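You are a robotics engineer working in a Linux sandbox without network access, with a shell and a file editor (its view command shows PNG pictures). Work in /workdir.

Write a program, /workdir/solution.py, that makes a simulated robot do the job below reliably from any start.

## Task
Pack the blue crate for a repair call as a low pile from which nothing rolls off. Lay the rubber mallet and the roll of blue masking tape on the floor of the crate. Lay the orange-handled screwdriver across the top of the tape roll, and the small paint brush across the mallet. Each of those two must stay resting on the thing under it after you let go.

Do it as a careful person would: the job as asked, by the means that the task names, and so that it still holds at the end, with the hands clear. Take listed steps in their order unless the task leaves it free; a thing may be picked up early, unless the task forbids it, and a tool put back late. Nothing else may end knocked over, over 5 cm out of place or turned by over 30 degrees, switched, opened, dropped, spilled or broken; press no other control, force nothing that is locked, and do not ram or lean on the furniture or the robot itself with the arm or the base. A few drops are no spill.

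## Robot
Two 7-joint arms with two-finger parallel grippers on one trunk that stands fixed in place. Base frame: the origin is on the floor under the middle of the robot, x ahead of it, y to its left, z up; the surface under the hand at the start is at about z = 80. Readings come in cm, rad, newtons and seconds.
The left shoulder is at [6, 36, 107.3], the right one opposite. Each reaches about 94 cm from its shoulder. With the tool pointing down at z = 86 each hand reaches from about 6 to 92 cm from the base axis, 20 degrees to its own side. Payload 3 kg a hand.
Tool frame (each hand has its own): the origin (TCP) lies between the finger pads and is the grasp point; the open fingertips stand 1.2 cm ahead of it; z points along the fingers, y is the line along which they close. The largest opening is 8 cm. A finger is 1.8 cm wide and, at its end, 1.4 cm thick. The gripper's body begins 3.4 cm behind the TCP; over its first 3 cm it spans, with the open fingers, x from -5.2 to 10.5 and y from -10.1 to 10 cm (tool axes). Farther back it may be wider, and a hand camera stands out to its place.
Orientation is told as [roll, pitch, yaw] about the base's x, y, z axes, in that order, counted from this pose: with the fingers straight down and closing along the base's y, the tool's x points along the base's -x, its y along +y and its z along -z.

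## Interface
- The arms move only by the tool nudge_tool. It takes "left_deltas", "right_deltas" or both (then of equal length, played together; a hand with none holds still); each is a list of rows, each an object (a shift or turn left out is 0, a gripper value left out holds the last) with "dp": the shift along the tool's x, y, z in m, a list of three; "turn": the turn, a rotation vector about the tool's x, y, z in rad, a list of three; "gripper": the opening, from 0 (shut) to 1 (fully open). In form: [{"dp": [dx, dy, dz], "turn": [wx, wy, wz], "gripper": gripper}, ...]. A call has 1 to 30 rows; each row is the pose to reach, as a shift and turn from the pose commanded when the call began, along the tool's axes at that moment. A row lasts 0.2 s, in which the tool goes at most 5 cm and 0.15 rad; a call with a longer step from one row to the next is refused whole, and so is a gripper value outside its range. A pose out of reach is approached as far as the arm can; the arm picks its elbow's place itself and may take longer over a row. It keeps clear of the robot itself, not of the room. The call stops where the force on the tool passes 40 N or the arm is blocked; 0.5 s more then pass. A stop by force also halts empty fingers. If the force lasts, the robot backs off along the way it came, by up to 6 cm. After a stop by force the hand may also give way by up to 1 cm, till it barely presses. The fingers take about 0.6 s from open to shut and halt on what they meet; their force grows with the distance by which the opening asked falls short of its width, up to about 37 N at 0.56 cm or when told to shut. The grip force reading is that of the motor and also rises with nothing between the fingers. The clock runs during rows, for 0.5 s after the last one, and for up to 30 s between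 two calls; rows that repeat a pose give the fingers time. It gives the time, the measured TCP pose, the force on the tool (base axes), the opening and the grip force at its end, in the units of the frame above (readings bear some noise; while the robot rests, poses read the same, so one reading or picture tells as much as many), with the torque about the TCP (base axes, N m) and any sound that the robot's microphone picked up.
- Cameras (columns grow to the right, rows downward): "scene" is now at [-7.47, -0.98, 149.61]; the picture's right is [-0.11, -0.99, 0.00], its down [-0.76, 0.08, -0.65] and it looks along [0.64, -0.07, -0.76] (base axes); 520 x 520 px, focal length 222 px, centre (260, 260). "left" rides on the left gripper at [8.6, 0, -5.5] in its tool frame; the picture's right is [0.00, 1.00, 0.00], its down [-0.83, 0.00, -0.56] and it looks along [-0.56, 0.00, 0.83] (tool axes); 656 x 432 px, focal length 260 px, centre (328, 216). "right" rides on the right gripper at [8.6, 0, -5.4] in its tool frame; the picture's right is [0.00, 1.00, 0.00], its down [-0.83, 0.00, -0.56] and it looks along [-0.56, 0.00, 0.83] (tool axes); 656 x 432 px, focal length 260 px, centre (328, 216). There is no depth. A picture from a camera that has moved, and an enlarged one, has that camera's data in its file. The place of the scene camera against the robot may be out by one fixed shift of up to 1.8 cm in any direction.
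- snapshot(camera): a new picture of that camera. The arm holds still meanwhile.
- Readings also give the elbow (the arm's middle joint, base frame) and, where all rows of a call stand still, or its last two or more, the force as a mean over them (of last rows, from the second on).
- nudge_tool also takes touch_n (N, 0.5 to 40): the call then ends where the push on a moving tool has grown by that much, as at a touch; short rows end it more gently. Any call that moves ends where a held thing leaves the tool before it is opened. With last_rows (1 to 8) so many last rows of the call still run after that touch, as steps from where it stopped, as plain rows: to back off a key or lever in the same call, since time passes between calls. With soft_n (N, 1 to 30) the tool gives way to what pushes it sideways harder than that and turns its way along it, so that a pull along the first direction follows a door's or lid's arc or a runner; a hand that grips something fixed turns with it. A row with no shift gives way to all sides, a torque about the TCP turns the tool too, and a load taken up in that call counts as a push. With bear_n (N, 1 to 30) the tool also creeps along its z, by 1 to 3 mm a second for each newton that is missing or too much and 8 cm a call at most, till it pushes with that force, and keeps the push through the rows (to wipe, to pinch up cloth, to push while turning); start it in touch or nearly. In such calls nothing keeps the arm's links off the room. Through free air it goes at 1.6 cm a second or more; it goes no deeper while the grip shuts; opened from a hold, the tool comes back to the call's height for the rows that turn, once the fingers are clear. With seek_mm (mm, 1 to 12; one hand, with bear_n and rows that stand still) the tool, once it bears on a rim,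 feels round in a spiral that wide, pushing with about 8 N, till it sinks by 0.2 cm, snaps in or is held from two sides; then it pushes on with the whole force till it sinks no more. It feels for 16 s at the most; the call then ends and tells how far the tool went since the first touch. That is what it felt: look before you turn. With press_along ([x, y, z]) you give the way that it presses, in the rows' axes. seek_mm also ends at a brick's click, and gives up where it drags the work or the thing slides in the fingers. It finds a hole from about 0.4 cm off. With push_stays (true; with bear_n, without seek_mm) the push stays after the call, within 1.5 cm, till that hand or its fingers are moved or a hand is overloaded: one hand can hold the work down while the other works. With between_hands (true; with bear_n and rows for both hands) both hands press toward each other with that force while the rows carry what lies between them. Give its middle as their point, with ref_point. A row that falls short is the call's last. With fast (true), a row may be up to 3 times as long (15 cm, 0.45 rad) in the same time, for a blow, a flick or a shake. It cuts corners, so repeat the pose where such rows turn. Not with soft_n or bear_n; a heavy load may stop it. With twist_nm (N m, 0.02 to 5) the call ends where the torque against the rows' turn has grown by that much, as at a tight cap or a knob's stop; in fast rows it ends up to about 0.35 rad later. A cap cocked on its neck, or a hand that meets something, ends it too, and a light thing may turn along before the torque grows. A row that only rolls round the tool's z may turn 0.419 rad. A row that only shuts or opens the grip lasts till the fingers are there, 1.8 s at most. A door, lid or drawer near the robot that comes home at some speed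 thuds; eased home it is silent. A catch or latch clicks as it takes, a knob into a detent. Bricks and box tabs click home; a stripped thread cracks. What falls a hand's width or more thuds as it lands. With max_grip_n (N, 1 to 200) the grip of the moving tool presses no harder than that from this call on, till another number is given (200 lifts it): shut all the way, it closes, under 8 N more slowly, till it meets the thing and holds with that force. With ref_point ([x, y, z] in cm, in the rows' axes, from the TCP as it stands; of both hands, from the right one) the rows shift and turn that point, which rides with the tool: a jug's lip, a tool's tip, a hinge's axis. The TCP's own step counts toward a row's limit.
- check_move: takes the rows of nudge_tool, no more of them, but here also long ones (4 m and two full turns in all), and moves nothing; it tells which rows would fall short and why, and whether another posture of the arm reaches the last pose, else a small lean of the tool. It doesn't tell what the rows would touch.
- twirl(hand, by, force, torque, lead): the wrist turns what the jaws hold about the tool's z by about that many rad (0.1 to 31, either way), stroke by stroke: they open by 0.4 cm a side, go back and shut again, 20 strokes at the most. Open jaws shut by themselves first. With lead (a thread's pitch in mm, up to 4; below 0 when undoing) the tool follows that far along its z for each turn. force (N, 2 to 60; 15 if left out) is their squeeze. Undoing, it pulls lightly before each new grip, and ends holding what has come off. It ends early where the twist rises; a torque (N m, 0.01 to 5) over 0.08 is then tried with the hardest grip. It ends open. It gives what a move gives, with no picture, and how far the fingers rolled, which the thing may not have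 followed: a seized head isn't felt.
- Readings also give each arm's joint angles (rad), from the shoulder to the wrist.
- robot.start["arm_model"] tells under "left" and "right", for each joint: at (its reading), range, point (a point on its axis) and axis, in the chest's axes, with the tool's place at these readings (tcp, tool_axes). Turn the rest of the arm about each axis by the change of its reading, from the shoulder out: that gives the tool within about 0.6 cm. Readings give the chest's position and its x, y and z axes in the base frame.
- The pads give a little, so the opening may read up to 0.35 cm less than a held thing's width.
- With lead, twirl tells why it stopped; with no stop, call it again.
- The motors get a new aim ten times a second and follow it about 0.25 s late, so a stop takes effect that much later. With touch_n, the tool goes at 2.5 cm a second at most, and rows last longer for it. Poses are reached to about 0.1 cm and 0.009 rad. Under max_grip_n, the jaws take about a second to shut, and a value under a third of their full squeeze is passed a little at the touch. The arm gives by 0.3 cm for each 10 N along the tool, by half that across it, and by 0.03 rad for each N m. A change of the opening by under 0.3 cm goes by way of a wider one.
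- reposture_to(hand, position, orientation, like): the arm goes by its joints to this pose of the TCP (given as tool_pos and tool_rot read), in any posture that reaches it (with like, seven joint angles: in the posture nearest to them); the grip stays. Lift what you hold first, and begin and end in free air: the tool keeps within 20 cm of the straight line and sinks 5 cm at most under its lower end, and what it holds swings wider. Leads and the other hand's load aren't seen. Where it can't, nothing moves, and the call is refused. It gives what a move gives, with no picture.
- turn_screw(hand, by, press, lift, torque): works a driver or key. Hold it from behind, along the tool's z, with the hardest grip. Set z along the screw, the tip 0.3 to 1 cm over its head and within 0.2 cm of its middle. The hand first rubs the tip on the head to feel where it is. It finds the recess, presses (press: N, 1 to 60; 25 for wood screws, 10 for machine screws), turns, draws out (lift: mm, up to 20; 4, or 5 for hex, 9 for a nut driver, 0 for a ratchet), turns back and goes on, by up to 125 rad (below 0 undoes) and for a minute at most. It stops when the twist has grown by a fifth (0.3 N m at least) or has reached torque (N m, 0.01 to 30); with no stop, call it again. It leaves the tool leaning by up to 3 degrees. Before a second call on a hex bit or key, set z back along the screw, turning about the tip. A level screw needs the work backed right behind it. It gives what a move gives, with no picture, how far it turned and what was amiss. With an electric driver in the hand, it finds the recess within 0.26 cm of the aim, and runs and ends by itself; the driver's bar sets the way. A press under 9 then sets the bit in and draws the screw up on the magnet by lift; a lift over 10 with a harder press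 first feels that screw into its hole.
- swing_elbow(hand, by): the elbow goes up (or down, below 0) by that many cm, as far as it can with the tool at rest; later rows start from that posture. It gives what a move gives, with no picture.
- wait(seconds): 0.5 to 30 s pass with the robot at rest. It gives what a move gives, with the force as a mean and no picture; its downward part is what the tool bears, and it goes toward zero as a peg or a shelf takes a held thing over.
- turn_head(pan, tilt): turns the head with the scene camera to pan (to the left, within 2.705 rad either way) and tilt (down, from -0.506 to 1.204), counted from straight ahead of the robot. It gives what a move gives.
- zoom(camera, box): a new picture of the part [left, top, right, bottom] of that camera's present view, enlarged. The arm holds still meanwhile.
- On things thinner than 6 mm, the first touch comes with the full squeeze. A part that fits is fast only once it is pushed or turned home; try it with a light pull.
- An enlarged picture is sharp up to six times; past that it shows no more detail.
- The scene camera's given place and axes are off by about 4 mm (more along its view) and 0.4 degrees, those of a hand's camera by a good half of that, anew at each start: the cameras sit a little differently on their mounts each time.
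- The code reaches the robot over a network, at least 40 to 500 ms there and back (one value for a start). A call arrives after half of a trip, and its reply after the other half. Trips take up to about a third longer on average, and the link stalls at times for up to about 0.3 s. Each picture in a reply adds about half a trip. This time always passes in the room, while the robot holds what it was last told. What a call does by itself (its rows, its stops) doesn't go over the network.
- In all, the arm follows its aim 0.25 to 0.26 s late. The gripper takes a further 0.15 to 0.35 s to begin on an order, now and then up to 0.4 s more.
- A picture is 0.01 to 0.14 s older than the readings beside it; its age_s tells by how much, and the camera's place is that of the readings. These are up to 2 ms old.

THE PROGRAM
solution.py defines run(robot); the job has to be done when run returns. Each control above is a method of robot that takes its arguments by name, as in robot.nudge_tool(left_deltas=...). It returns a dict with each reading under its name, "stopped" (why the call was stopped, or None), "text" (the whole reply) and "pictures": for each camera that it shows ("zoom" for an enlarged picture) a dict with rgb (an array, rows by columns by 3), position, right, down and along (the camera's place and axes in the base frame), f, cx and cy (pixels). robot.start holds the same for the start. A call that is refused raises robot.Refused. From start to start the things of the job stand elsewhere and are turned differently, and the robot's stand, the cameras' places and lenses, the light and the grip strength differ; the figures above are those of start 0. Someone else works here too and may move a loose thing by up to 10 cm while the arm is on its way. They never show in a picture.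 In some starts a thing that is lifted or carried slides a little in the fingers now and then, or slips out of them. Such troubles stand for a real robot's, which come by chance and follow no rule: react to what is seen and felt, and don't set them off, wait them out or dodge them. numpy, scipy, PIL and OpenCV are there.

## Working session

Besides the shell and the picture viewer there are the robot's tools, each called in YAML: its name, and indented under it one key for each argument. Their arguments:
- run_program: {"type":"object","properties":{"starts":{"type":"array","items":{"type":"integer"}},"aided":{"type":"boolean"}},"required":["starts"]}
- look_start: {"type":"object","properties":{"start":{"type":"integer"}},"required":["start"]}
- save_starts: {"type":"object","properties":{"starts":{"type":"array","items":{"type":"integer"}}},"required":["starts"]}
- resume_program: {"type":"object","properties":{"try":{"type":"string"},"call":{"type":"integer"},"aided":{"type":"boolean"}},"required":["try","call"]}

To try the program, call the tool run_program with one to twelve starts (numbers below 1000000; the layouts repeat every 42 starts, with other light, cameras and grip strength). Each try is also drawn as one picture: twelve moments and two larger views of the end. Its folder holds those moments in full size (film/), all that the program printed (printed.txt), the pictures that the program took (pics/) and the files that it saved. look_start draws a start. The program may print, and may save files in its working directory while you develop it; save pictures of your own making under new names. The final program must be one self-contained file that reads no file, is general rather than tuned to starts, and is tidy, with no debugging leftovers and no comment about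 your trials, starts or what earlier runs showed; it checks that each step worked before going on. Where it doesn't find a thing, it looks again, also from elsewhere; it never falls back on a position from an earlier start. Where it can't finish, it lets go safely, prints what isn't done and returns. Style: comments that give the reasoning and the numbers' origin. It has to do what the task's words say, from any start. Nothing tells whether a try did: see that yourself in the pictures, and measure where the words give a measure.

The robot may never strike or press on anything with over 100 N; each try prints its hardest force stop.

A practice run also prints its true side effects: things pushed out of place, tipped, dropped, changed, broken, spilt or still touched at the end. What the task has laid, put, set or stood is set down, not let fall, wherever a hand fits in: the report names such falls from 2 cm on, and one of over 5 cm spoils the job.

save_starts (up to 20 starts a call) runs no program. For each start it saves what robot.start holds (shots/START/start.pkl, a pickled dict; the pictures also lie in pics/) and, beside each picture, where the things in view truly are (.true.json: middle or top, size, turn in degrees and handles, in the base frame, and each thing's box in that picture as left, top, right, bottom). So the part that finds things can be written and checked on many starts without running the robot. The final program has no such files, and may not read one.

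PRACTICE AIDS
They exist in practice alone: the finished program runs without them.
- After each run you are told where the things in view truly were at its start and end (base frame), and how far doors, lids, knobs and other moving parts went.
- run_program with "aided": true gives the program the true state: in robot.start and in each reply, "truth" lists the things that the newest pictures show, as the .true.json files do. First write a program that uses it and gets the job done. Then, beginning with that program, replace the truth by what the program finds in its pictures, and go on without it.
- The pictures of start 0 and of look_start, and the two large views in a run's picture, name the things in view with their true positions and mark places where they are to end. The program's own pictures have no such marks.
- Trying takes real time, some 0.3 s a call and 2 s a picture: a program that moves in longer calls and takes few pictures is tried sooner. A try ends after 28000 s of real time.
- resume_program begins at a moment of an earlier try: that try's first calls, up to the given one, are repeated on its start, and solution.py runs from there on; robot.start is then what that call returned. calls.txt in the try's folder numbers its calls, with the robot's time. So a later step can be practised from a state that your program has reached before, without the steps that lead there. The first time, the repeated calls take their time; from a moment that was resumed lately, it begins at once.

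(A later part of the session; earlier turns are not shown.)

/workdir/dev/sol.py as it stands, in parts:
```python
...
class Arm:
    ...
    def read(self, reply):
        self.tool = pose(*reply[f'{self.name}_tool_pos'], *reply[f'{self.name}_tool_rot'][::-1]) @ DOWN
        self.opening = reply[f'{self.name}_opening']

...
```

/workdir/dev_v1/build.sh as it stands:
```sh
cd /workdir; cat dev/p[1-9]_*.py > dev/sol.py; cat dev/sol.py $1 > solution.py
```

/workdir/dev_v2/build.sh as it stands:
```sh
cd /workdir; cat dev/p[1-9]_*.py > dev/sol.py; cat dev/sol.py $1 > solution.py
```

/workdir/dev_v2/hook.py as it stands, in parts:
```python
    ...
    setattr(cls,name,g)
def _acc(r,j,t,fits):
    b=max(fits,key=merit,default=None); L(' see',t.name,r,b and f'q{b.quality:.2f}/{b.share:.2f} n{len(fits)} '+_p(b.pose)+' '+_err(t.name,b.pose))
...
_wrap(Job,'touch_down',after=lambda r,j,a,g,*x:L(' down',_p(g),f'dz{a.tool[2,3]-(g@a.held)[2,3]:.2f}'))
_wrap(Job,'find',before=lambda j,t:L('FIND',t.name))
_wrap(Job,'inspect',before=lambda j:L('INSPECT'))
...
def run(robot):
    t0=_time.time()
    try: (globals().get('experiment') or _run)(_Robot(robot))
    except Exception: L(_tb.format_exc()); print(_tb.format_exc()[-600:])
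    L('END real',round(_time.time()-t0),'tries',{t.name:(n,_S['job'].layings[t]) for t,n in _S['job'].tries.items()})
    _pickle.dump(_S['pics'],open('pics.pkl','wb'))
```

run_program:
  starts: [13,0,2,3,4,7]
  aided: true

```text
start 13: the program ran to its end; ended at 43 s after 14 calls; force stops 0; side effects: none; picture: runs/015_start13/film.png
truly, at the start (base frame, cm): rubber mallet middle [80.4, 20.0, 82.9], turned -180.0 degrees; blue crate top [66.7, -9.0, 80.6], turned 0.0 degrees; masking tape middle [80.4, 32.0, 81.2], turned 90.0 degrees; cross screwdriver middle [93.1, -26.6, 81.5], turned 100.0 degrees; paint brush middle [56.6, -35.6, 80.6], turned -45.0 degrees; blue crate middle [66.7, -9.0, 87.5], turned 0.0 degrees; wound stator middle [104.3, -19.8, 97.2], turned 89.0 degrees; wound stator middle [104.5, -24.2, 93.5], turned 179.0 degrees; wound stator middle [104.3, -15.4, 100.9], turned 88.0 degrees; wound stator middle [104.4, -28.6, 89.8], turned 88.0 degrees; wound stator middle [104.3, -15.4, 93.5], turned 91.0 degrees; wound stator middle [104.4, -19.8, 89.8], turned 90.0 degrees; wound stator middle [104.3, -11.0, 104.6], turned 89.0 degrees; wound stator middle [104.4, -11.0, 97.2], turned 89.0 degrees; wound stator middle [104.4, -24.2, 86.1], turned -179.0 degrees; wound stator middle [104.3, -33.0, 86.1], turned 90.0 degrees
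truly, at the end (base frame, cm): rubber mallet middle [80.4, 20.0, 82.9], turned -180.0 degrees; blue crate top [66.7, -9.0, 80.6], turned 0.0 degrees; masking tape middle [80.4, 32.0, 81.2], turned 90.0 degrees; cross screwdriver middle [93.1, -26.6, 81.5], turned 100.0 degrees; paint brush middle [56.6, -35.6, 80.6], turned -45.0 degrees; wound stator middle [104.3, 15.4, 97.2], turned -180.0 degrees; wound stator middle [104.4, 19.8, 93.5], turned 180.0 degrees; wound stator middle [104.4, 11.0, 100.9], turned 88.0 degrees; wound stator middle [104.3, 15.4, 89.8], turned 90.0 degrees; wound stator middle [104.4, 24.2, 89.8], turned 90.0 degrees; blue crate middle [66.7, -9.0, 87.5], turned 0.0 degrees; wound stator middle [104.5, 11.0, 93.5], turned 88.0 degrees; wound stator middle [104.4, 19.8, 86.1], turned 90.0 degrees; wound stator middle [104.3, 6.6, 97.2], turned 91.0 degrees; wound stator middle [104.5, 6.6, 104.6], turned 91.0 degrees; wound stator middle [104.5, 28.6, 86.1], turned 91.0 degrees

  File "solution.py", line 1538, in g
    try: r=f(*a,**k)
           ~^^^^^^^^
  File "solution.py", line 1247, in pick
    change = self.come_down(arm, thing, plan.tool, plan.opening)
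  File "solution.py", line 1232, in come_down
    if not self.track([view], thing):
           ~~~~~~~~~~^^^^^^^^^^^^^^^
  File "solution.py", line 1173, in track
    return self.accept(thing, [best], 0.28)
           ~~~~~~~~~~~^^^^^^^^^^^^^^^^^^^^^
  File "solution.py", line 1542, in g
    if after: after(r,*a,**k)
              ~~~~~^^^^^^^^^^
TypeError: _acc() takes 4 positional arguments but 5 were given

start 0: the program ran to its end; ended at 40 s after 13 calls; force stops 0; side effects: none; picture: runs/015_start0/film.png
truly, at the start (base frame, cm): rubber mallet middle [65.9, 20.0, 82.9], turned -180.0 degrees; blue crate top [62.2, -8.6, 80.6], turned 80.0 degrees; masking tape middle [65.9, 32.0, 81.2], turned 90.0 degrees; cross screwdriver middle [97.1, -46.9, 81.5], turned 0.0 degrees; paint brush middle [59.4, -35.2, 80.6], turned -172.0 degrees; blue crate middle [62.2, -8.6, 87.5], turned 80.0 degrees; wound stator middle [104.4, 19.8, 93.5], turned 180.0 degrees; wound stator middle [104.3, 15.4, 97.2], turned -180.0 degrees; wound stator middle [104.4, 24.2, 89.8], turned 90.0 degrees
truly, at the end (base frame, cm): rubber mallet middle [65.9, 20.0, 82.9], turned -180.0 degrees; masking tape middle [65.9, 32.0, 81.2], turned 90.0 degrees; cross screwdriver middle [97.1, -46.9, 81.5], turned 0.0 degrees; paint brush middle [59.4, -35.2, 80.6], turned -172.0 degrees; blue crate middle [62.2, -8.6, 87.5], turned 80.0 degrees; wound stator middle [104.3, 15.4, 97.2], turned -180.0 degrees
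^^^^^^
  File "solution.py", line 1538, in g
    try: r=f(*a,**k)
           ~^^^^^^^^
  File "solution.py", line 1350, in stroke
    change = self.come_down(arm, thing, plan.start, 0.0)
  File "solution.py", line 1232, in come_down
    if not self.track([view], thing):
           ~~~~~~~~~~^^^^^^^^^^^^^^^
  File "solution.py", line 1173, in track
    return self.accept(thing, [best], 0.28)
           ~~~~~~~~~~~^^^^^^^^^^^^^^^^^^^^^
  File "solution.py", line 1542, in g
    if after: after(r,*a,**k)
              ~~~~~^^^^^^^^^^
TypeError: _acc() takes 4 positional arguments but 5 were given

start 2: the program ran to its end; ended at 44 s after 14 calls; force stops 0; side effects: none; picture: runs/015_start2/film.png
truly, at the start (base frame, cm): rubber mallet middle [75.9, 30.0, 82.9], turned -180.0 degrees; blue crate top [67.1, 3.1, 80.6], turned 14.0 degrees; masking tape middle [69.4, 43.8, 81.2], turned 166.0 degrees; cross screwdriver middle [87.2, -27.0, 81.5], turned -28.0 degrees; paint brush middle [58.1, -37.0, 80.6], turned 28.0 degrees; blue crate middle [67.1, 3.1, 87.5], turned 14.0 degrees; wound stator middle [104.3, -5.4, 100.9], turned 88.0 degrees; wound stator middle [104.3, -9.8, 97.2], turned 89.0 degrees; wound stator middle [104.3, -1.0, 104.6], turned 89.0 degrees; wound stator middle [104.5, -14.2, 93.5], turned 179.0 degrees; wound stator middle [104.3, -5.4, 93.5], turned 91.0 degrees; wound stator middle [104.4, -1.0, 97.2], turned 89.0 degrees; wound stator middle [104.5, 3.4, 108.3], turned -180.0 degrees; wound stator middle [104.3, 3.4, 100.9], turned -180.0 degrees; wound stator middle [104.4, -9.8, 89.8], turned 90.0 degrees; wound stator middle [104.4, -18.6, 89.8], turned 88.0 degrees
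truly, at the end (base frame, cm): rubber mallet middle [75.9, 30.0, 82.9], turned -180.0 degrees; blue crate top [67.1, 3.1, 80.6], turned 14.0 degrees; masking tape middle [69.4, 43.8, 81.2], turned 166.0 degrees; cross screwdriver middle [87.2, -27.0, 81.5], turned -28.0 degrees; paint brush middle [58.1, -37.0, 80.6], turned 28.0 degrees; blue crate middle [67.1, 3.1, 87.5], turned 14.0 degrees; wound stator middle [104.3, 25.4, 97.2], turned -180.0 degrees; wound stator middle [104.4, 29.8, 93.5], turned 180.0 degrees; wound stator middle [104.4, 21.0, 100.9], turned 88.0 degrees; wound stator middle [104.3, 25.4, 89.8], turned 90.0 degrees; wound stator middle [104.5, 21.0, 93.5], turned 88.0 degrees; wound stator middle [104.3, 16.6, 97.2], turned 91.0 degrees; wound stator middle [104.4, 29.8, 86.1], turned 90.0 degrees; wound stator middle [104.4, 16.6, 104.6], turned 91.0 degrees; wound stator middle [104.5, 21.0, 86.1], turned -179.0 degrees; wound stator middle [104.5, 16.6, 89.8], turned 89.0 degrees

  File "solution.py", line 1538, in g
    try: r=f(*a,**k)
           ~^^^^^^^^
  File "solution.py", line 1247, in pick
    change = self.come_down(arm, thing, plan.tool, plan.opening)
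  File "solution.py", line 1232, in come_down
    if not self.track([view], thing):
           ~~~~~~~~~~^^^^^^^^^^^^^^^
  File "solution.py", line 1173, in track
    return self.accept(thing, [best], 0.28)
           ~~~~~~~~~~~^^^^^^^^^^^^^^^^^^^^^
  File "solution.py", line 1542, in g
    if after: after(r,*a,**k)
              ~~~~~^^^^^^^^^^
TypeError: _acc() takes 4 positional arguments but 5 were given

start 3: the program ran to its end; ended at 40 s after 13 calls; force stops 0; side effects: none; picture: runs/015_start3/film.png
truly, at the start (base frame, cm): rubber mallet middle [72.2, 17.9, 82.9], turned 4.0 degrees; blue crate top [67.5, -10.1, 80.6], turned 162.0 degrees; masking tape middle [55.5, 33.8, 81.2], turned 2.0 degrees; cross screwdriver middle [86.5, -40.5, 81.5], turned -23.0 degrees; paint brush middle [66.6, -48.7, 80.6], turned -64.0 degrees; blue crate middle [67.5, -10.1, 87.5], turned 162.0 degrees
truly, at the end (base frame, cm): rubber mallet middle [72.2, 17.9, 82.9], turned 4.0 degrees; blue crate top [67.5, -10.1, 80.6], turned 162.0 degrees; masking tape middle [55.5, 33.8, 81.2], turned 2.0 degrees; cross screwdriver middle [86.5, -40.5, 81.5], turned -23.0 degrees; paint brush middle [66.6, -48.7, 80.6], turned -64.0 degrees; wound stator middle [104.3, 15.4, 97.2], turned -180.0 degrees; wound stator middle [104.4, 19.8, 93.5], turned 180.0 degrees; wound stator middle [104.4, 11.0, 100.9], turned 88.0 degrees; wound stator middle [104.5, 11.0, 93.5], turned 88.0 degrees; wound stator middle [104.3, 15.4, 89.8], turned 90.0 degrees; wound stator middle [104.4, 24.2, 89.8], turned 90.0 degrees; wound stator middle [104.3, 6.6, 97.2], turned 91.0 degrees; wound stator middle [104.5, 6.6, 104.6], turned 91.0 degrees;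 wound stator middle [104.4, 19.8, 86.1], turned 90.0 degrees; wound stator middle [104.5, 6.6, 89.8], turned 89.0 degrees; wound stator middle [104.5, 11.0, 86.1], turned -179.0 degrees

  File "solution.py", line 1538, in g
    try: r=f(*a,**k)
           ~^^^^^^^^
  File "solution.py", line 1247, in pick
    change = self.come_down(arm, thing, plan.tool, plan.opening)
  File "solution.py", line 1232, in come_down
    if not self.track([view], thing):
           ~~~~~~~~~~^^^^^^^^^^^^^^^
  File "solution.py", line 1173, in track
    return self.accept(thing, [best], 0.28)
           ~~~~~~~~~~~^^^^^^^^^^^^^^^^^^^^^
  File "solution.py", line 1542, in g
    if after: after(r,*a,**k)
              ~~~~~^^^^^^^^^^
TypeError: _acc() takes 4 positional arguments but 5 were given

start 4: the program ran to its end; ended at 41 s after 14 calls; force stops 0; side effects: none; picture: runs/015_start4/film.png
truly, at the start (base frame, cm): rubber mallet middle [81.9, 20.0, 82.9], turned -180.0 degrees; blue crate top [74.5, -16.0, 80.6], turned 2.0 degrees; masking tape middle [81.9, 32.0, 81.2], turned 90.0 degrees; cross screwdriver middle [89.3, -46.2, 81.5], turned 52.0 degrees; paint brush middle [59.9, -49.3, 80.6], turned -48.0 degrees; blue crate middle [74.5, -16.0, 87.5], turned 2.0 degrees
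truly, at the end (base frame, cm): rubber mallet middle [81.9, 20.0, 82.9], turned -180.0 degrees; blue crate top [74.5, -16.0, 80.6], turned 2.0 degrees; masking tape middle [81.9, 32.0, 81.2], turned 90.0 degrees; cross screwdriver middle [89.3, -46.2, 81.5], turned 52.0 degrees; paint brush middle [59.9, -49.3, 80.6], turned -48.0 degrees; wound stator middle [104.3, 15.4, 97.2], turned -180.0 degrees; wound stator middle [104.4, 19.8, 93.5], turned 180.0 degrees; wound stator middle [104.4, 11.0, 100.9], turned 88.0 degrees; wound stator middle [104.3, 15.4, 89.8], turned 90.0 degrees; wound stator middle [104.4, 24.2, 89.8], turned 90.0 degrees; wound stator middle [104.5, 11.0, 93.5], turned 88.0 degrees; wound stator middle [104.3, 6.6, 97.2], turned 91.0 degrees; wound stator middle [104.4, 19.8, 86.1], turned 90.0 degrees; wound stator middle [104.5, 6.6, 104.6], turned 91.0 degrees; wound stator middle [104.5, 11.0, 86.1], turned -179.0 degrees; wound stator middle [104.5, 28.6, 86.1], turned 91.0 degrees

  File "solution.py", line 1538, in g
    try: r=f(*a,**k)
           ~^^^^^^^^
  File "solution.py", line 1247, in pick
    change = self.come_down(arm, thing, plan.tool, plan.opening)
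  File "solution.py", line 1232, in come_down
    if not self.track([view], thing):
           ~~~~~~~~~~^^^^^^^^^^^^^^^
  File "solution.py", line 1173, in track
    return self.accept(thing, [best], 0.28)
           ~~~~~~~~~~~^^^^^^^^^^^^^^^^^^^^^
  File "solution.py", line 1542, in g
    if after: after(r,*a,**k)
              ~~~~~^^^^^^^^^^
TypeError: _acc() takes 4 positional arguments but 5 were given

start 7: the program ran to its end; ended at 36 s after 13 calls; force stops 0; side effects: none; picture: runs/015_start7/film.png
truly, at the start (base frame, cm): rubber mallet middle [71.0, 13.7, 82.9], turned -180.0 degrees; masking tape middle [61.2, 29.1, 81.2], turned 76.0 degrees; cross screwdriver middle [79.7, -46.1, 81.5], turned 14.0 degrees; paint brush middle [58.8, -49.9, 80.6], turned 39.0 degrees
truly, at the end (base frame, cm): rubber mallet middle [71.0, 13.7, 82.9], turned -180.0 degrees; blue crate top [81.0, -15.8, 80.6], turned 82.0 degrees; masking tape middle [61.2, 29.1, 81.2], turned 76.0 degrees; paint brush middle [58.8, -49.9, 80.6], turned 39.0 degrees; blue crate middle [81.0, -15.8, 87.5], turned 82.0 degrees; wound stator middle [104.3, 15.4, 97.2], turned -180.0 degrees; wound stator middle [104.4, 11.0, 100.9], turned 88.0 degrees; wound stator middle [104.3, 6.6, 97.2], turned 91.0 degrees; wound stator middle [104.5, 11.0, 93.5], turned 88.0 degrees; wound stator middle [104.4, 19.8, 93.5], turned 180.0 degrees; wound stator middle [104.5, 6.6, 104.6], turned 91.0 degrees; wound stator middle [104.3, 15.4, 89.8], turned 90.0 degrees; wound stator middle [104.4, 2.2, 100.9], turned 89.0 degrees; wound stator middle [104.5, 6.6, 89.8], turned 89.0 degrees; wound stator middle [104.4, 2.2, 93.5], turned 179.0 degrees;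 wound stator middle [104.5, 11.0, 86.1], turned -179.0 degrees

  File "solution.py", line 1538, in g
    try: r=f(*a,**k)
           ~^^^^^^^^
  File "solution.py", line 1247, in pick
    change = self.come_down(arm, thing, plan.tool, plan.opening)
  File "solution.py", line 1232, in come_down
    if not self.track([view], thing):
           ~~~~~~~~~~^^^^^^^^^^^^^^^
  File "solution.py", line 1173, in track
    return self.accept(thing, [best], 0.28)
           ~~~~~~~~~~~^^^^^^^^^^^^^^^^^^^^^
  File "solution.py", line 1542, in g
    if after: after(r,*a,**k)
              ~~~~~^^^^^^^^^^
TypeError: _acc() takes 4 positional arguments but 5 were given
```

```bash
cd /workdir && sed -i 's/^def _acc(r,j,t,fits):/def _acc(r,j,t,fits,*x):/; s/_tb.format_exc()\[-600:\]/_tb.format_exc()[-300:]/' dev/hook.py && sed -i "s/^_wrap(Job,'find'/_wrap(Job,'drag',before=lambda j,a,s:L('DRAG',_p(s)))\n_wrap(Job,'find'/" dev/hook.py && bash dev/build.sh dev/hook.py && python -c "import ast;ast.parse(open('solution.py').read())" && python -m pyflakes dev/sol.py 2>&1 | head
```

```text
python3.13: No module named pyflakes
```

run_program:
  starts: [13,0,2,3,4,7]
  aided: true

```text
start 13: the program ran to its end; ended at 342 s after 159 calls; force stops 0; side effects: none; picture: runs/016_start13/film.png
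truly, at the start (base frame, cm): rubber mallet middle [80.4, 20.0, 82.9], turned -180.0 degrees; blue crate top [66.7, -9.0, 80.6], turned 0.0 degrees; masking tape middle [80.4, 32.0, 81.2], turned 90.0 degrees; cross screwdriver middle [93.1, -26.6, 81.5], turned 100.0 degrees; paint brush middle [56.6, -35.6, 80.6], turned -45.0 degrees; blue crate middle [66.7, -9.0, 87.5], turned 0.0 degrees; wound stator middle [104.3, -19.8, 97.2], turned 89.0 degrees; wound stator middle [104.5, -24.2, 93.5], turned 179.0 degrees; wound stator middle [104.3, -15.4, 100.9], turned 88.0 degrees; wound stator middle [104.4, -28.6, 89.8], turned 88.0 degrees; wound stator middle [104.3, -15.4, 93.5], turned 91.0 degrees; wound stator middle [104.4, -19.8, 89.8], turned 90.0 degrees; wound stator middle [104.3, -11.0, 104.6], turned 89.0 degrees; wound stator middle [104.4, -11.0, 97.2], turned 89.0 degrees; wound stator middle [104.4, -24.2, 86.1], turned -179.0 degrees; wound stator middle [104.3, -33.0, 86.1], turned 90.0 degrees
truly, at the end (base frame, cm): rubber mallet middle [67.3, -5.0, 83.5], turned -20.0 degrees; blue crate top [66.7, -9.0, 80.6], turned 0.0 degrees; masking tape middle [58.9, -12.0, 81.8], turned 148.0 degrees; cross screwdriver middle [56.2, -13.4, 83.3], turned -148.0 degrees; paint brush middle [70.1, -6.3, 84.3], turned 71.0 degrees
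Packed: mallet and tape on the floor of the crate, screwdriver on the tape, brush on the mallet.

start 0: the program ran to its end; ended at 531 s after 232 calls; force stops 0; side effects: mallet was dropped, not set down; rubber mallet was let fall 10 cm into its place; picture: runs/016_start0/film.png
truly, at the start (base frame, cm): rubber mallet middle [65.9, 20.0, 82.9], turned -180.0 degrees; blue crate top [62.2, -8.6, 80.6], turned 80.0 degrees; masking tape middle [65.9, 32.0, 81.2], turned 90.0 degrees; cross screwdriver middle [97.1, -46.9, 81.5], turned 0.0 degrees; paint brush middle [59.4, -35.2, 80.6], turned -172.0 degrees; blue crate middle [62.2, -8.6, 87.5], turned 80.0 degrees; wound stator middle [104.4, 19.8, 93.5], turned 180.0 degrees; wound stator middle [104.3, 15.4, 97.2], turned -180.0 degrees; wound stator middle [104.4, 24.2, 89.8], turned 90.0 degrees
truly, at the end (base frame, cm): rubber mallet middle [53.9, -11.4, 92.1], turned 5.0 degrees; masking tape middle [64.2, 37.6, 81.2], turned 74.0 degrees; cross screwdriver middle [97.1, -46.9, 81.5], turned 0.0 degrees; paint brush middle [59.4, -35.2, 80.6], turned -172.0 degrees
Trying again: there is less room for the hand at the mallet than it seemed.
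Trying again: the mallet did not come down where it should.
Trying again: the mallet or the hand touched something on the way down.
Trying again: the mallet or the hand touched something on the way down.
Trying again: the mallet or the hand touched something on the way down.
Trying again: the mallet slipped out of the fingers.
Trying again: the mallet is not where it was.
Trying again: the mallet is not where it was.
Trying again: the mallet lies elsewhere now.
Trying again: the mallet is not where it was.
Trying again: the mallet lies elsewhere now.
Trying again: the mallet is not where it was.
Not finished: too many setbacks with the mallet. Not in place: mallet, tape, screwdriver, brush.

start 2: the program ran to its end; ended at 422 s after 186 calls; force stops 0; side effects: none; picture: runs/016_start2/film.png
truly, at the start (base frame, cm): rubber mallet middle [75.9, 30.0, 82.9], turned -180.0 degrees; blue crate top [67.1, 3.1, 80.6], turned 14.0 degrees; masking tape middle [69.4, 43.8, 81.2], turned 166.0 degrees; cross screwdriver middle [87.2, -27.0, 81.5], turned -28.0 degrees; paint brush middle [58.1, -37.0, 80.6], turned 28.0 degrees; blue crate middle [67.1, 3.1, 87.5], turned 14.0 degrees; wound stator middle [104.3, -5.4, 100.9], turned 88.0 degrees; wound stator middle [104.3, -9.8, 97.2], turned 89.0 degrees; wound stator middle [104.3, -1.0, 104.6], turned 89.0 degrees; wound stator middle [104.5, -14.2, 93.5], turned 179.0 degrees; wound stator middle [104.3, -5.4, 93.5], turned 91.0 degrees; wound stator middle [104.4, -1.0, 97.2], turned 89.0 degrees; wound stator middle [104.5, 3.4, 108.3], turned -180.0 degrees; wound stator middle [104.3, 3.4, 100.9], turned -180.0 degrees; wound stator middle [104.4, -9.8, 89.8], turned 90.0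 degrees; wound stator middle [104.4, -18.6, 89.8], turned 88.0 degrees
truly, at the end (base frame, cm): rubber mallet middle [66.3, 7.4, 83.5], turned -7.0 degrees; blue crate top [67.1, 3.1, 80.6], turned 14.0 degrees; masking tape middle [59.9, -1.5, 81.8], turned 136.0 degrees; cross screwdriver middle [58.3, -4.3, 84.1], turned -119.0 degrees; paint brush middle [69.7, 6.6, 84.4], turned 84.0 degrees
Trying again: the mallet slipped out of the fingers.
Trying again: the tape slipped out of the fingers.
Trying again: the screwdriver lies elsewhere now.
Trying again: the screwdriver lies elsewhere now.
Packed: mallet and tape on the floor of the crate, screwdriver on the tape, brush on the mallet.

start 3: the program ran to its end; ended at 314 s after 145 calls; force stops 0; side effects: none; picture: runs/016_start3/film.png
truly, at the start (base frame, cm): rubber mallet middle [72.2, 17.9, 82.9], turned 4.0 degrees; blue crate top [67.5, -10.1, 80.6], turned 162.0 degrees; masking tape middle [55.5, 33.8, 81.2], turned 2.0 degrees; cross screwdriver middle [86.5, -40.5, 81.5], turned -23.0 degrees; paint brush middle [66.6, -48.7, 80.6], turned -64.0 degrees; blue crate middle [67.5, -10.1, 87.5], turned 162.0 degrees
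truly, at the end (base frame, cm): rubber mallet middle [69.4, -6.6, 83.5], turned -38.0 degrees; blue crate top [67.5, -10.1, 80.6], turned 162.0 degrees; masking tape middle [59.3, -10.4, 81.8], turned 13.0 degrees; cross screwdriver middle [61.0, -12.8, 84.1], turned -52.0 degrees; paint brush middle [71.0, -8.0, 84.3], turned 52.0 degrees
Trying again: the mallet slipped out of the fingers.
Packed: mallet and tape on the floor of the crate, screwdriver on the tape, brush on the mallet.

start 4: the program ran to its end; ended at 391 s after 173 calls; force stops 0; side effects: none; picture: runs/016_start4/film.png
truly, at the start (base frame, cm): rubber mallet middle [81.9, 20.0, 82.9], turned -180.0 degrees; blue crate top [74.5, -16.0, 80.6], turned 2.0 degrees; masking tape middle [81.9, 32.0, 81.2], turned 90.0 degrees; cross screwdriver middle [89.3, -46.2, 81.5], turned 52.0 degrees; paint brush middle [59.9, -49.3, 80.6], turned -48.0 degrees; blue crate middle [74.5, -16.0, 87.5], turned 2.0 degrees
truly, at the end (base frame, cm): rubber mallet middle [74.5, -11.8, 83.5], turned -19.0 degrees; blue crate top [74.5, -16.0, 80.6], turned 2.0 degrees; masking tape middle [66.2, -19.0, 81.8], turned -1.0 degrees; cross screwdriver middle [63.6, -16.5, 84.0], turned 134.0 degrees; paint brush middle [76.8, -13.0, 84.3], turned 72.0 degrees
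Trying again: the tape slipped out of the fingers.
Packed: mallet and tape on the floor of the crate, screwdriver on the tape, brush on the mallet.

start 7: the program ran to its end; ended at 260 s after 129 calls; force stops 0; side effects: none; picture: runs/016_start7/film.png
truly, at the start (base frame, cm): rubber mallet middle [71.0, 13.7, 82.9], turned -180.0 degrees; masking tape middle [61.2, 29.1, 81.2], turned 76.0 degrees; cross screwdriver middle [79.7, -46.1, 81.5], turned 14.0 degrees; paint brush middle [58.8, -49.9, 80.6], turned 39.0 degrees
truly, at the end (base frame, cm): rubber mallet middle [85.1, -16.2, 83.5], turned 103.0 degrees; masking tape middle [76.0, -22.7, 81.8], turned -90.0 degrees; cross screwdriver middle [74.2, -19.6, 84.0], turned 120.0 degrees; paint brush middle [84.3, -13.0, 84.3], turned -166.0 degrees
Packed: mallet and tape on the floor of the crate, screwdriver on the tape, brush on the mallet.
```

```bash
cd /workdir && cut -c1-230 runs/016_start0/log.txt | head -120
```

```text
[9 13s]  crate (62.19,-8.80,80.60 y80.0 p-0.0 r0.0) ERR s-0.20 l-0.02 y0.0 tz87.5 tilt0
[9 13s]  see mallet True q0.78/1.00 n9 (65.75,20.33,81.97 y-179.0 p-1.0 r0.0) ERR s0.15 l-0.33 y1.0 tz82.9 tilt0
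[9 13s]  see tape True q0.95/1.00 n9 (65.47,32.33,81.24 y140.9 p-0.3 r0.1) ERR s0.33 l0.43 y0.0 tz81.2 tilt0
[9 13s]  see screwdriver True q0.64/0.89 n9 (96.73,-46.75,81.30 y-0.0 p2.8 r0.0) ERR s-0.37 l0.15 y-0.0 tz81.5 tilt0
[9 13s]  see brush True q0.78/1.00 n9 (59.68,-35.15,80.60 y-172.2 p-0.0 r-0.0) ERR s-0.28 l-0.01 y-0.2 tz80.6 tilt0
[9 13s] ADVANCE mallet
[10 31s] PICK mallet left c7.8 o8.0 tilt13 (59.50,22.32,82.23 y-179.0 p-11.3 r6.8) at [ 6.2 -0.   0.4] stop None
[14 40s]  see mallet True q0.83/0.63 n1 (65.86,19.80,82.08 y-179.2 p-1.1 r0.1) ERR s0.04 l0.20 y0.8 tz82.9 tilt0
[14 40s]  crate (62.77,-8.40,80.60 y79.5 p-0.0 r0.0) ERR s0.30 l-0.53 y-0.5 tz87.5 tilt0
[14 40s] SETBACK there is less room for the hand at the mallet than it seemed
[14 40s] ADVANCE mallet
[14 40s] STROKE mallet left c2.7 (57.75,18.64,84.57 y-90.0 p-20.6 r0.0) (62.31,23.20,84.57 y-90.0 p-20.6 r0.0)
[17 49s]  see mallet True q0.85/0.84 n1 (66.09,20.31,82.07 y-178.8 p-1.2 r-0.1) ERR s-0.19 l-0.31 y1.2 tz82.9 tilt0
[17 49s]  crate (61.65,-7.29,80.60 y80.0 p-0.0 r0.0) ERR s1.20 l0.77 y0.0 tz87.5 tilt0
[20 55s]  see mallet True q0.82/0.79 n1 (66.08,20.36,82.05 y-178.6 p-2.0 r-0.2) ERR s-0.18 l-0.36 y1.4 tz82.9 tilt0
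[22 60s]    stop  [57.91, 19.06, 84.85] [-0.6, 0.5, -0.2]
[23 65s]  ended (62.18,23.33,84.84 y-89.2 p-20.9 r-0.6)
[29 74s]  see mallet True q0.84/1.00 n1 (70.03,24.95,81.99 y-178.2 p-1.0 r-0.3) ERR s0.06 l-0.36 y0.8 tz82.9 tilt0
[29 74s] ADVANCE mallet
[29 74s] STROKE mallet left c6.5 (64.54,21.90,81.78 y-135.0 p-13.8 r0.0) (59.10,27.34,81.78 y-135.0 p-13.8 r0.0)
[32 85s]  see mallet True q0.89/0.63 n1 (70.15,24.60,82.08 y-177.8 p-0.7 r-0.2) ERR s-0.05 l0.00 y1.2 tz82.9 tilt0
[32 85s]  crate (61.99,-7.65,80.60 y80.5 p-0.0 r0.0) ERR s0.90 l0.37 y0.5 tz87.5 tilt0
[35 92s]  see mallet True q0.66/0.60 n1 (70.14,24.65,82.06 y-177.6 p-2.7 r-0.2) ERR s-0.04 l-0.05 y1.4 tz82.9 tilt0
[37 97s]    stop  [64.69, 21.46, 82.2] [-0.5, -0.2, 0.9]
[38 102s]  ended (59.52,26.72,82.15 y-134.9 p-13.4 r0.1)
[42 109s]  see mallet True q0.74/0.60 n1 (64.43,31.10,85.03 y-169.5 p12.5 r1.4) ERR s0.42 l-0.36 y2.5 tz82.9 tilt0
[42 109s] ADVANCE mallet
[42 109s] PICK mallet left c1.2 o5.0 tilt9 (57.17,29.76,83.70 y-169.8 p2.2 r8.3) at [ 7.5 -0.   0.3] stop None
[45 114s]  see mallet True q0.74/0.68 n1 (64.60,30.76,84.99 y-170.5 p12.0 r0.1) ERR s0.30 l-0.00 y1.5 tz82.9 tilt0
[45 114s]  crate (62.50,-8.25,80.60 y80.0 p-0.0 r0.0) ERR s0.40 l-0.23 y0.0 tz87.5 tilt0
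[48 121s]  see mallet True q0.73/0.53 n1 (64.65,30.49,84.94 y-172.1 p10.6 r-1.0) ERR s0.29 l0.27 y-0.1 tz82.9 tilt0
[51 127s]  gripped 2.33 (-7.54,0.17,1.15 y-1.2 p10.3 r-7.2)
[55 136s]  crate (62.54,-8.56,80.60 y80.0 p-0.0 r0.0) ERR s0.10 l-0.33 y0.0 tz87.5 tilt0
[55 136s]  held mallet (-7.52,0.19,-1.40 y0.1 p-8.5 r-7.1) open2.26 ERR s0.38 l0.36 y-1.6 tz108.3 tilt12
[57 138s]  held mallet (-7.50,0.21,-1.53 y0.1 p-9.3 r-7.1) open2.26 ERR s0.17 l0.35 y-0.9 tz100.0 tilt9
[60 145s]  held mallet (-7.50,0.23,-1.54 y0.0 p-9.2 r-7.1) open2.26 ERR s0.09 l0.35 y-1.3 tz86.4 tilt9
[61 147s]    stop  [62.29, -15.92, 85.08] [0.4, -0.2, -4.0]
[61 147s] SETBACK the mallet did not come down where it should
[65 158s]  held mallet (-7.47,0.12,-1.70 y0.5 p-10.2 r-7.2) open2.26 ERR s0.11 l0.31 y-1.1 tz99.8 tilt13
[67 166s]    stop  [80.81, 27.02, 85.49] [0.3, 0.5, -4.9]
[67 166s] SETBACK the mallet or the hand touched something on the way down
[71 174s]  held mallet (-7.45,0.18,-1.79 y0.4 p-10.7 r-7.2) open2.26 ERR s0.10 l0.28 y-1.7 tz99.8 tilt13
[73 181s]    stop  [62.11, -2.01, 86.04] [-0.2, 0.3, -4.7]
[73 181s] SETBACK the mallet or the hand touched something on the way down
[77 186s]  held mallet (-7.44,0.21,-1.83 y0.4 p-10.8 r-7.2) open2.26 ERR s0.07 l0.29 y-1.7 tz99.8 tilt14
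[79 194s]    stop  [62.03, -2.06, 86.07] [-0.9, -0.7, -4.7]
[79 194s] SETBACK the mallet or the hand touched something on the way down
[82 202s]    stop stopped in row 15 (left hand): the held thing left the tool; the commanded pose is now the measured one [61.93, -6.91, 101.6] [0.2, -1.0, -0.6]
[82 202s] SETBACK the mallet slipped out of the fingers
[82 202s] ADVANCE mallet
[82 202s] FIND mallet
[112 255s]  see mallet True q0.70/0.63 n46 (51.83,-13.52,83.24 y12.4 p6.5 r8.1) ERR s-2.25 l-1.93 y7.4 tz92.1 tilt42
[113 260s] PICK mallet left c2.5 o5.0 tilt3 (57.88,-12.23,82.84 y-168.1 p-3.1 r-1.3) at [6.2 0.  0.3] stop None
[117 269s]  see mallet False q0.42/0.98 n1 (50.85,-12.30,83.55 y7.3 p2.7 r3.2) ERR s-3.12 l-0.63 y2.3 tz92.1 tilt42
[117 269s] SETBACK the mallet is not where it was
[117 269s] ADVANCE mallet
[117 269s] FIND mallet
[149 337s]  see mallet True q0.71/0.62 n46 (51.85,-13.54,83.12 y12.4 p6.5 r8.2) ERR s-2.22 l-1.95 y7.4 tz92.1 tilt42
[149 337s] PICK mallet left c2.5 o5.0 tilt3 (57.91,-12.25,82.71 y-168.1 p-3.1 r-1.3) at [ 6.2 -0.   0.3] stop None
[152 347s]  see mallet False q0.43/0.98 n1 (50.82,-12.29,83.44 y7.2 p2.4 r3.1) ERR s-3.14 l-0.62 y2.2 tz92.1 tilt42
[152 347s] SETBACK the mallet is not where it was
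[152 347s] ADVANCE mallet
[152 347s] FIND mallet
[184 417s]  see mallet True q0.70/0.63 n44 (51.82,-13.51,83.22 y12.3 p6.7 r8.0) ERR s-2.25 l-1.92 y7.3 tz92.1 tilt42
[185 424s] PICK mallet right c2.4 o5.0 tilt10 (59.14,-11.96,82.64 y12.8 p10.1 r1.2) at [7.5 0.  0.3] stop None
[188 430s]  see mallet True q0.54/0.76 n1 (51.01,-10.68,83.68 y1.5 p3.9 r-5.6) ERR s-2.81 l0.97 y-3.5 tz92.1 tilt42
[188 430s] SETBACK the mallet lies elsewhere now
[188 430s] ADVANCE mallet
[188 430s] PICK mallet right c2.4 o5.0 tilt6 (58.51,-10.44,83.46 y-177.5 p6.3 r-1.3) at [7.5 0.  0.3] stop None
[192 441s]  see mallet False q0.42/1.00 n1 (50.30,-11.33,82.64 y3.5 p-1.5 r0.1) ERR s-3.58 l0.39 y-1.5 tz92.1 tilt42
[192 441s] SETBACK the mallet is not where it was
[192 441s] ADVANCE mallet
[192 441s] FIND mallet
[222 499s]  see mallet True q0.71/0.63 n38 (51.82,-13.49,83.24 y12.2 p6.6 r7.9) ERR s-2.25 l-1.90 y7.2 tz92.1 tilt42
[223 506s] PICK mallet right c2.4 o5.0 tilt10 (59.15,-11.94,82.67 y12.7 p10.0 r1.2) at [ 7.5 -0.   0.3] stop None
[226 511s]  see mallet True q0.50/0.76 n1 (51.13,-10.83,83.67 y2.3 p4.5 r-2.6) ERR s-2.71 l0.81 y-2.7 tz92.1 tilt42
[226 511s] SETBACK the mallet lies elsewhere now
[226 511s] ADVANCE mallet
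[226 511s] PICK mallet right c2.4 o5.0 tilt7 (58.62,-10.51,83.37 y-177.2 p5.8 r-4.2) at [ 7.5 -0.   0.3] stop None
[230 522s]  see mallet False q0.43/1.00 n1 (50.30,-11.19,82.63 y3.0 p-1.4 r0.3) ERR s-3.57 l0.52 y-2.0 tz92.1 tilt42
[230 522s] SETBACK the mallet is not where it was
[232 531s] END real 1036 tries {'mallet': (15, 0), 'tape': (0, 0), 'screwdriver': (0, 0), 'brush': (0, 0)}
```

View /workdir/runs/016_start0/film.png

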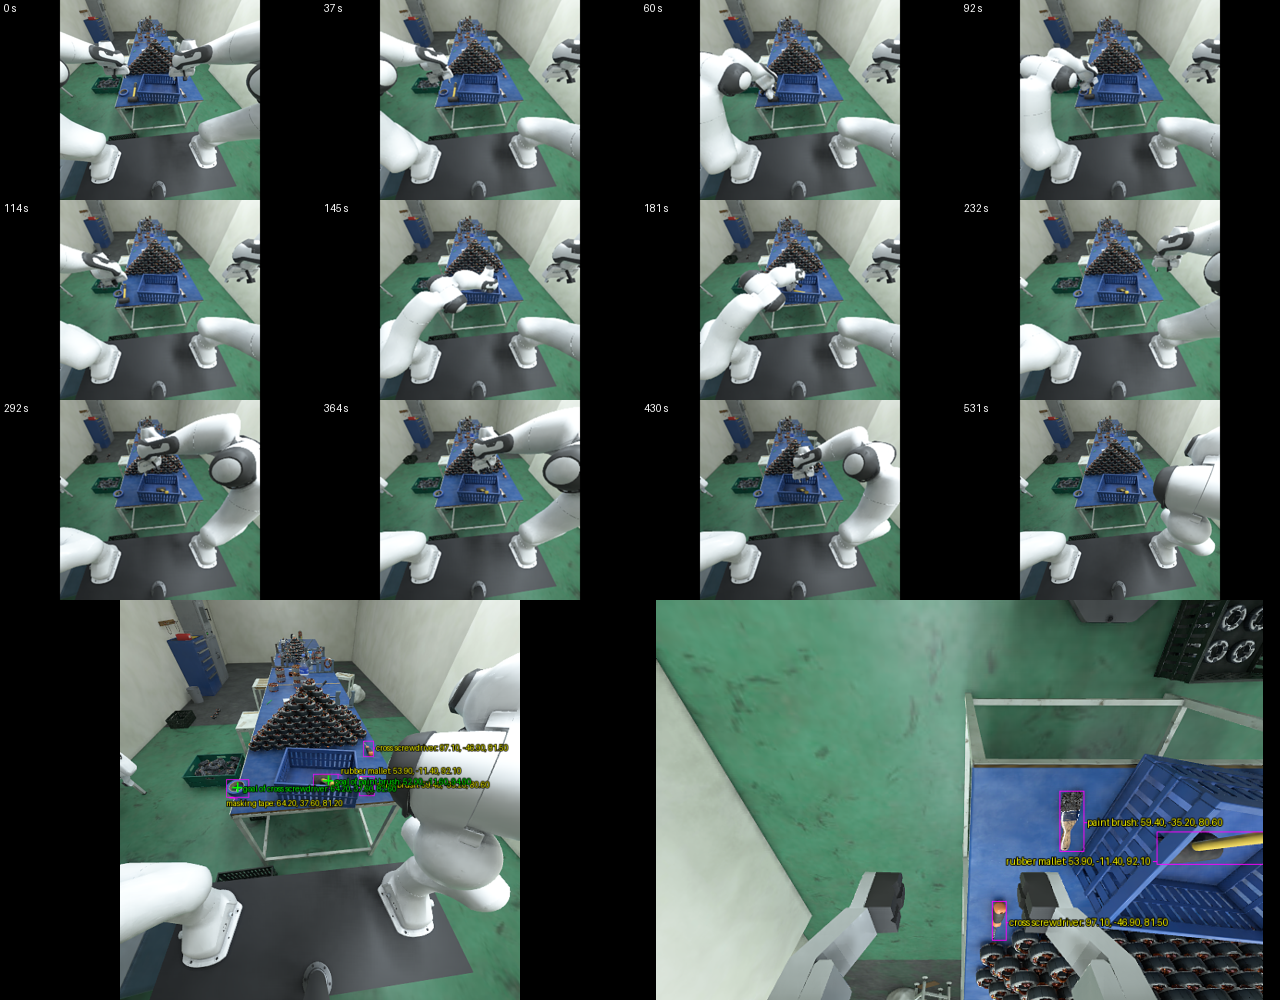

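```bash
cd /workdir && grep -h -B2 -A4 "left the tool" runs/01[2-6]_start*/log.txt | grep -v "^--" | grep -E "left the tool|see |gripped|held" | sed 's/stop stopped in row/row/; s/the held thing left the tool; the commanded pose is now the measured one//' | cut -c1-170; grep -c slipped runs/01[2-6]_start*/log.txt
```

```text
[25 62s]  see mallet True q0.68/0.55 n4 (77.38,24.90,82.20 y-179.3 p-3.1 r-0.0) ERR s0.22 l0.20 y0.7 tz82.9 tilt0
[28 68s]  gripped 2.35 (-7.60,-0.07,0.85 y-1.3 p10.5 r-6.8)
[29 70s]    row 7 (left hand):  [69.72, 26.91, 85.59] [0.2, 0.3, -0.5]
[40 100s]  see mallet True q0.81/0.80 n10 (77.40,27.33,82.21 y-177.4 p-2.6 r-0.1) ERR s0.09 l-0.43 y0.6 tz82.9 tilt0
[17 50s]  see mallet True q0.90/0.51 n1 (80.94,21.83,82.13 y175.8 p-3.8 r-0.2) ERR s0.36 l-0.00 y-0.2 tz82.9 tilt0
[20 56s]  gripped 2.29 (-6.12,0.06,-0.66 y-0.2 p-3.3 r0.2)
[22 59s]    row 1 (left hand):  [74.76, 22.35, 85.51] [-0.5, 0.6, 0.0]
[33 89s]  see mallet True q0.87/0.81 n10 (81.48,21.56,82.09 y175.9 p-3.3 r-0.1) ERR s0.01 l0.14 y-0.1 tz82.9 tilt0
[104 244s]  gripped 1.88 (-0.04,-4.64,-0.54 y0.0 p20.9 r0.3)
[109 256s]  held tape (-0.09,-4.65,-0.48 y0.0 p21.2 r-0.1) open1.83 ERR s-0.04 l-0.00 y0.0 tz98.9 tilt2
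[111 263s]    row 26 (left hand):  [67.58, 18.43, 87.59] [-0.2, -0.4, -1.2]
[117 278s]  see tape True q0.78/0.90 n3 (63.46,20.75,81.25 y45.7 p-0.5 r0.1) ERR s-0.07 l-0.03 y0.0 tz81.2 tilt0
[185 410s]  see brush True q0.83/0.95 n1 (57.93,-45.16,80.61 y28.2 p0.3 r-0.0) ERR s-0.18 l0.03 y0.2 tz80.6 tilt0
[188 416s]  gripped 3.5 (-2.47,0.07,-0.81 y-0.1 p0.1 r0.2)
[190 421s]    row 9 (right hand):  [60.13, -44.08, 94.83] [-0.5, 0.4, 1.5]
[198 432s]  see brush True q0.78/1.00 n10 (60.46,-43.95,80.60 y16.4 p0.2 r-0.0) ERR s-0.24 l0.02 y0.4 tz80.6 tilt0
[67 149s]  see tape True q1.00/0.83 n1 (59.38,9.95,81.25 y5.5 p-0.1 r-0.0) ERR s0.11 l-0.13 y0.0 tz81.2 tilt0
[70 155s]  gripped 1.55 (0.01,-4.74,-0.35 y0.0 p-6.8 r0.0)
[73 162s]    row 8 (right hand):  [61.65, 6.25, 104.03] [0.4, -0.8, 0.7]
[79 171s]  see tape True q0.97/1.00 n3 (58.68,9.74,81.25 y108.6 p-0.1 r0.0) ERR s0.10 l-0.15 y0.0 tz81.2 tilt0
[98 233s]  see screwdriver True q0.69/1.00 n1 (96.21,-43.37,81.28 y-176.1 p2.1 r-0.0) ERR s0.07 l-0.24 y-0.1 tz81.5 tilt0
[101 238s]  gripped 0.52 (3.78,-0.07,-2.66 y-179.9 p-25.5 r0.0)
[104 244s]    row 3 (right hand):  [90.17, -43.78, 99.96] [-1.3, -1.8, 0.7]
[108 249s]  held screwdriver (3.78,-0.07,-2.66 y-179.9 p-25.5 r0.0) open0.0 ERR s-1.60 l1.53 y-4.3 tz80.8 tilt157
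[112 258s]  held screwdriver (3.03,0.14,-2.67 y178.2 p-29.7 r0.6) open0.0 ERR s-0.92 l1.32 y-6.0 tz80.8 tilt157
[82 202s]    row 15 (left hand):  [61.93, -6.91, 101.6] [0.2, -1.0, -0.6]
[112 255s]  see mallet True q0.70/0.63 n46 (51.83,-13.52,83.24 y12.4 p6.5 r8.1) ERR s-2.25 l-1.93 y7.4 tz92.1 tilt42
[17 50s]  see mallet True q0.93/0.48 n1 (75.81,30.07,82.10 y179.9 p-2.8 r-0.2) ERR s0.09 l-0.07 y-0.1 tz82.9 tilt0
[20 57s]  gripped 2.35 (-7.50,-0.24,-0.71 y0.6 p-3.3 r-7.1)
[22 62s]    row 10 (left hand):  [68.23, 30.08, 97.91] [-0.2, -0.1, 0.5]
[33 90s]  see mallet True q0.76/1.00 n10 (77.99,28.93,81.97 y-176.5 p-1.7 r-0.3) ERR s-0.08 l0.18 y0.5 tz82.9 tilt0
[67 166s]  see tape True q1.00/0.86 n1 (69.29,43.98,81.26 y-29.3 p0.1 r0.0) ERR s0.16 l-0.15 y0.0 tz81.2 tilt0
[70 173s]  gripped 1.9 (-0.03,-4.67,-0.39 y0.2 p-0.0 r0.1)
[73 181s]    row 15 (left hand):  [68.11, 16.94, 105.87] [0.0, -0.7, 0.9]
[81 205s]  see tape True q0.97/1.00 n9 (64.35,24.13,81.23 y-128.1 p-0.4 r-0.1) ERR s0.36 l-0.00 y0.0 tz81.2 tilt0
[16 44s]  see mallet True q0.70/0.50 n1 (72.32,17.87,82.13 y4.0 p-3.9 r-0.2) ERR s0.12 l-0.04 y0.0 tz82.9 tilt0
[19 50s]  gripped 2.34 (-7.46,0.14,1.05 y-1.4 p10.2 r-6.6)
[20 53s]    row 7 (left hand):  [79.81, 18.39, 85.68] [-0.5, -0.3, -0.7]
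[30 79s]  see mallet True q0.77/0.87 n9 (72.36,17.91,82.01 y4.0 p-1.6 r-0.2) ERR s0.25 l-0.12 y-1.0 tz82.9 tilt0
[72 172s]  see tape True q0.99/0.89 n1 (81.82,31.83,81.37 y37.9 p1.1 r-0.1) ERR s-0.17 l0.08 y0.0 tz81.2 tilt0
[75 178s]  gripped 1.56 (-0.04,4.83,-0.39 y-179.9 p-6.8 r0.0)
[78 187s]    row 15 (left hand):  [71.02, 6.64, 105.91] [-0.8, -1.5, 0.5]
[82 198s]  see tape True q0.84/1.00 n3 (77.30,13.35,81.24 y26.5 p-0.0 r-0.1) ERR s-0.04 l0.10 y0.0 tz81.2 tilt0
runs/012_start11/log.txt:1
runs/013_start0/log.txt:0
runs/013_start1/log.txt:0
runs/013_start14/log.txt:3
runs/013_start5/log.txt:1
runs/013_start8/log.txt:0
runs/013_start9/log.txt:2
runs/014_start10/log.txt:0
runs/014_start13/log.txt:0
runs/014_start16/log.txt:0
runs/014_start17/log.txt:0
runs/014_start19/log.txt:0
runs/014_start6/log.txt:0
runs/015_start0/log.txt:0
runs/015_start13/log.txt:0
runs/015_start2/log.txt:0
runs/015_start3/log.txt:0
runs/015_start4/log.txt:0
runs/015_start7/log.txt:0
runs/016_start0/log.txt:1
runs/016_start13/log.txt:0
runs/016_start2/log.txt:2
runs/016_start3/log.txt:1
runs/016_start4/log.txt:1
runs/016_start7/log.txt:0
```

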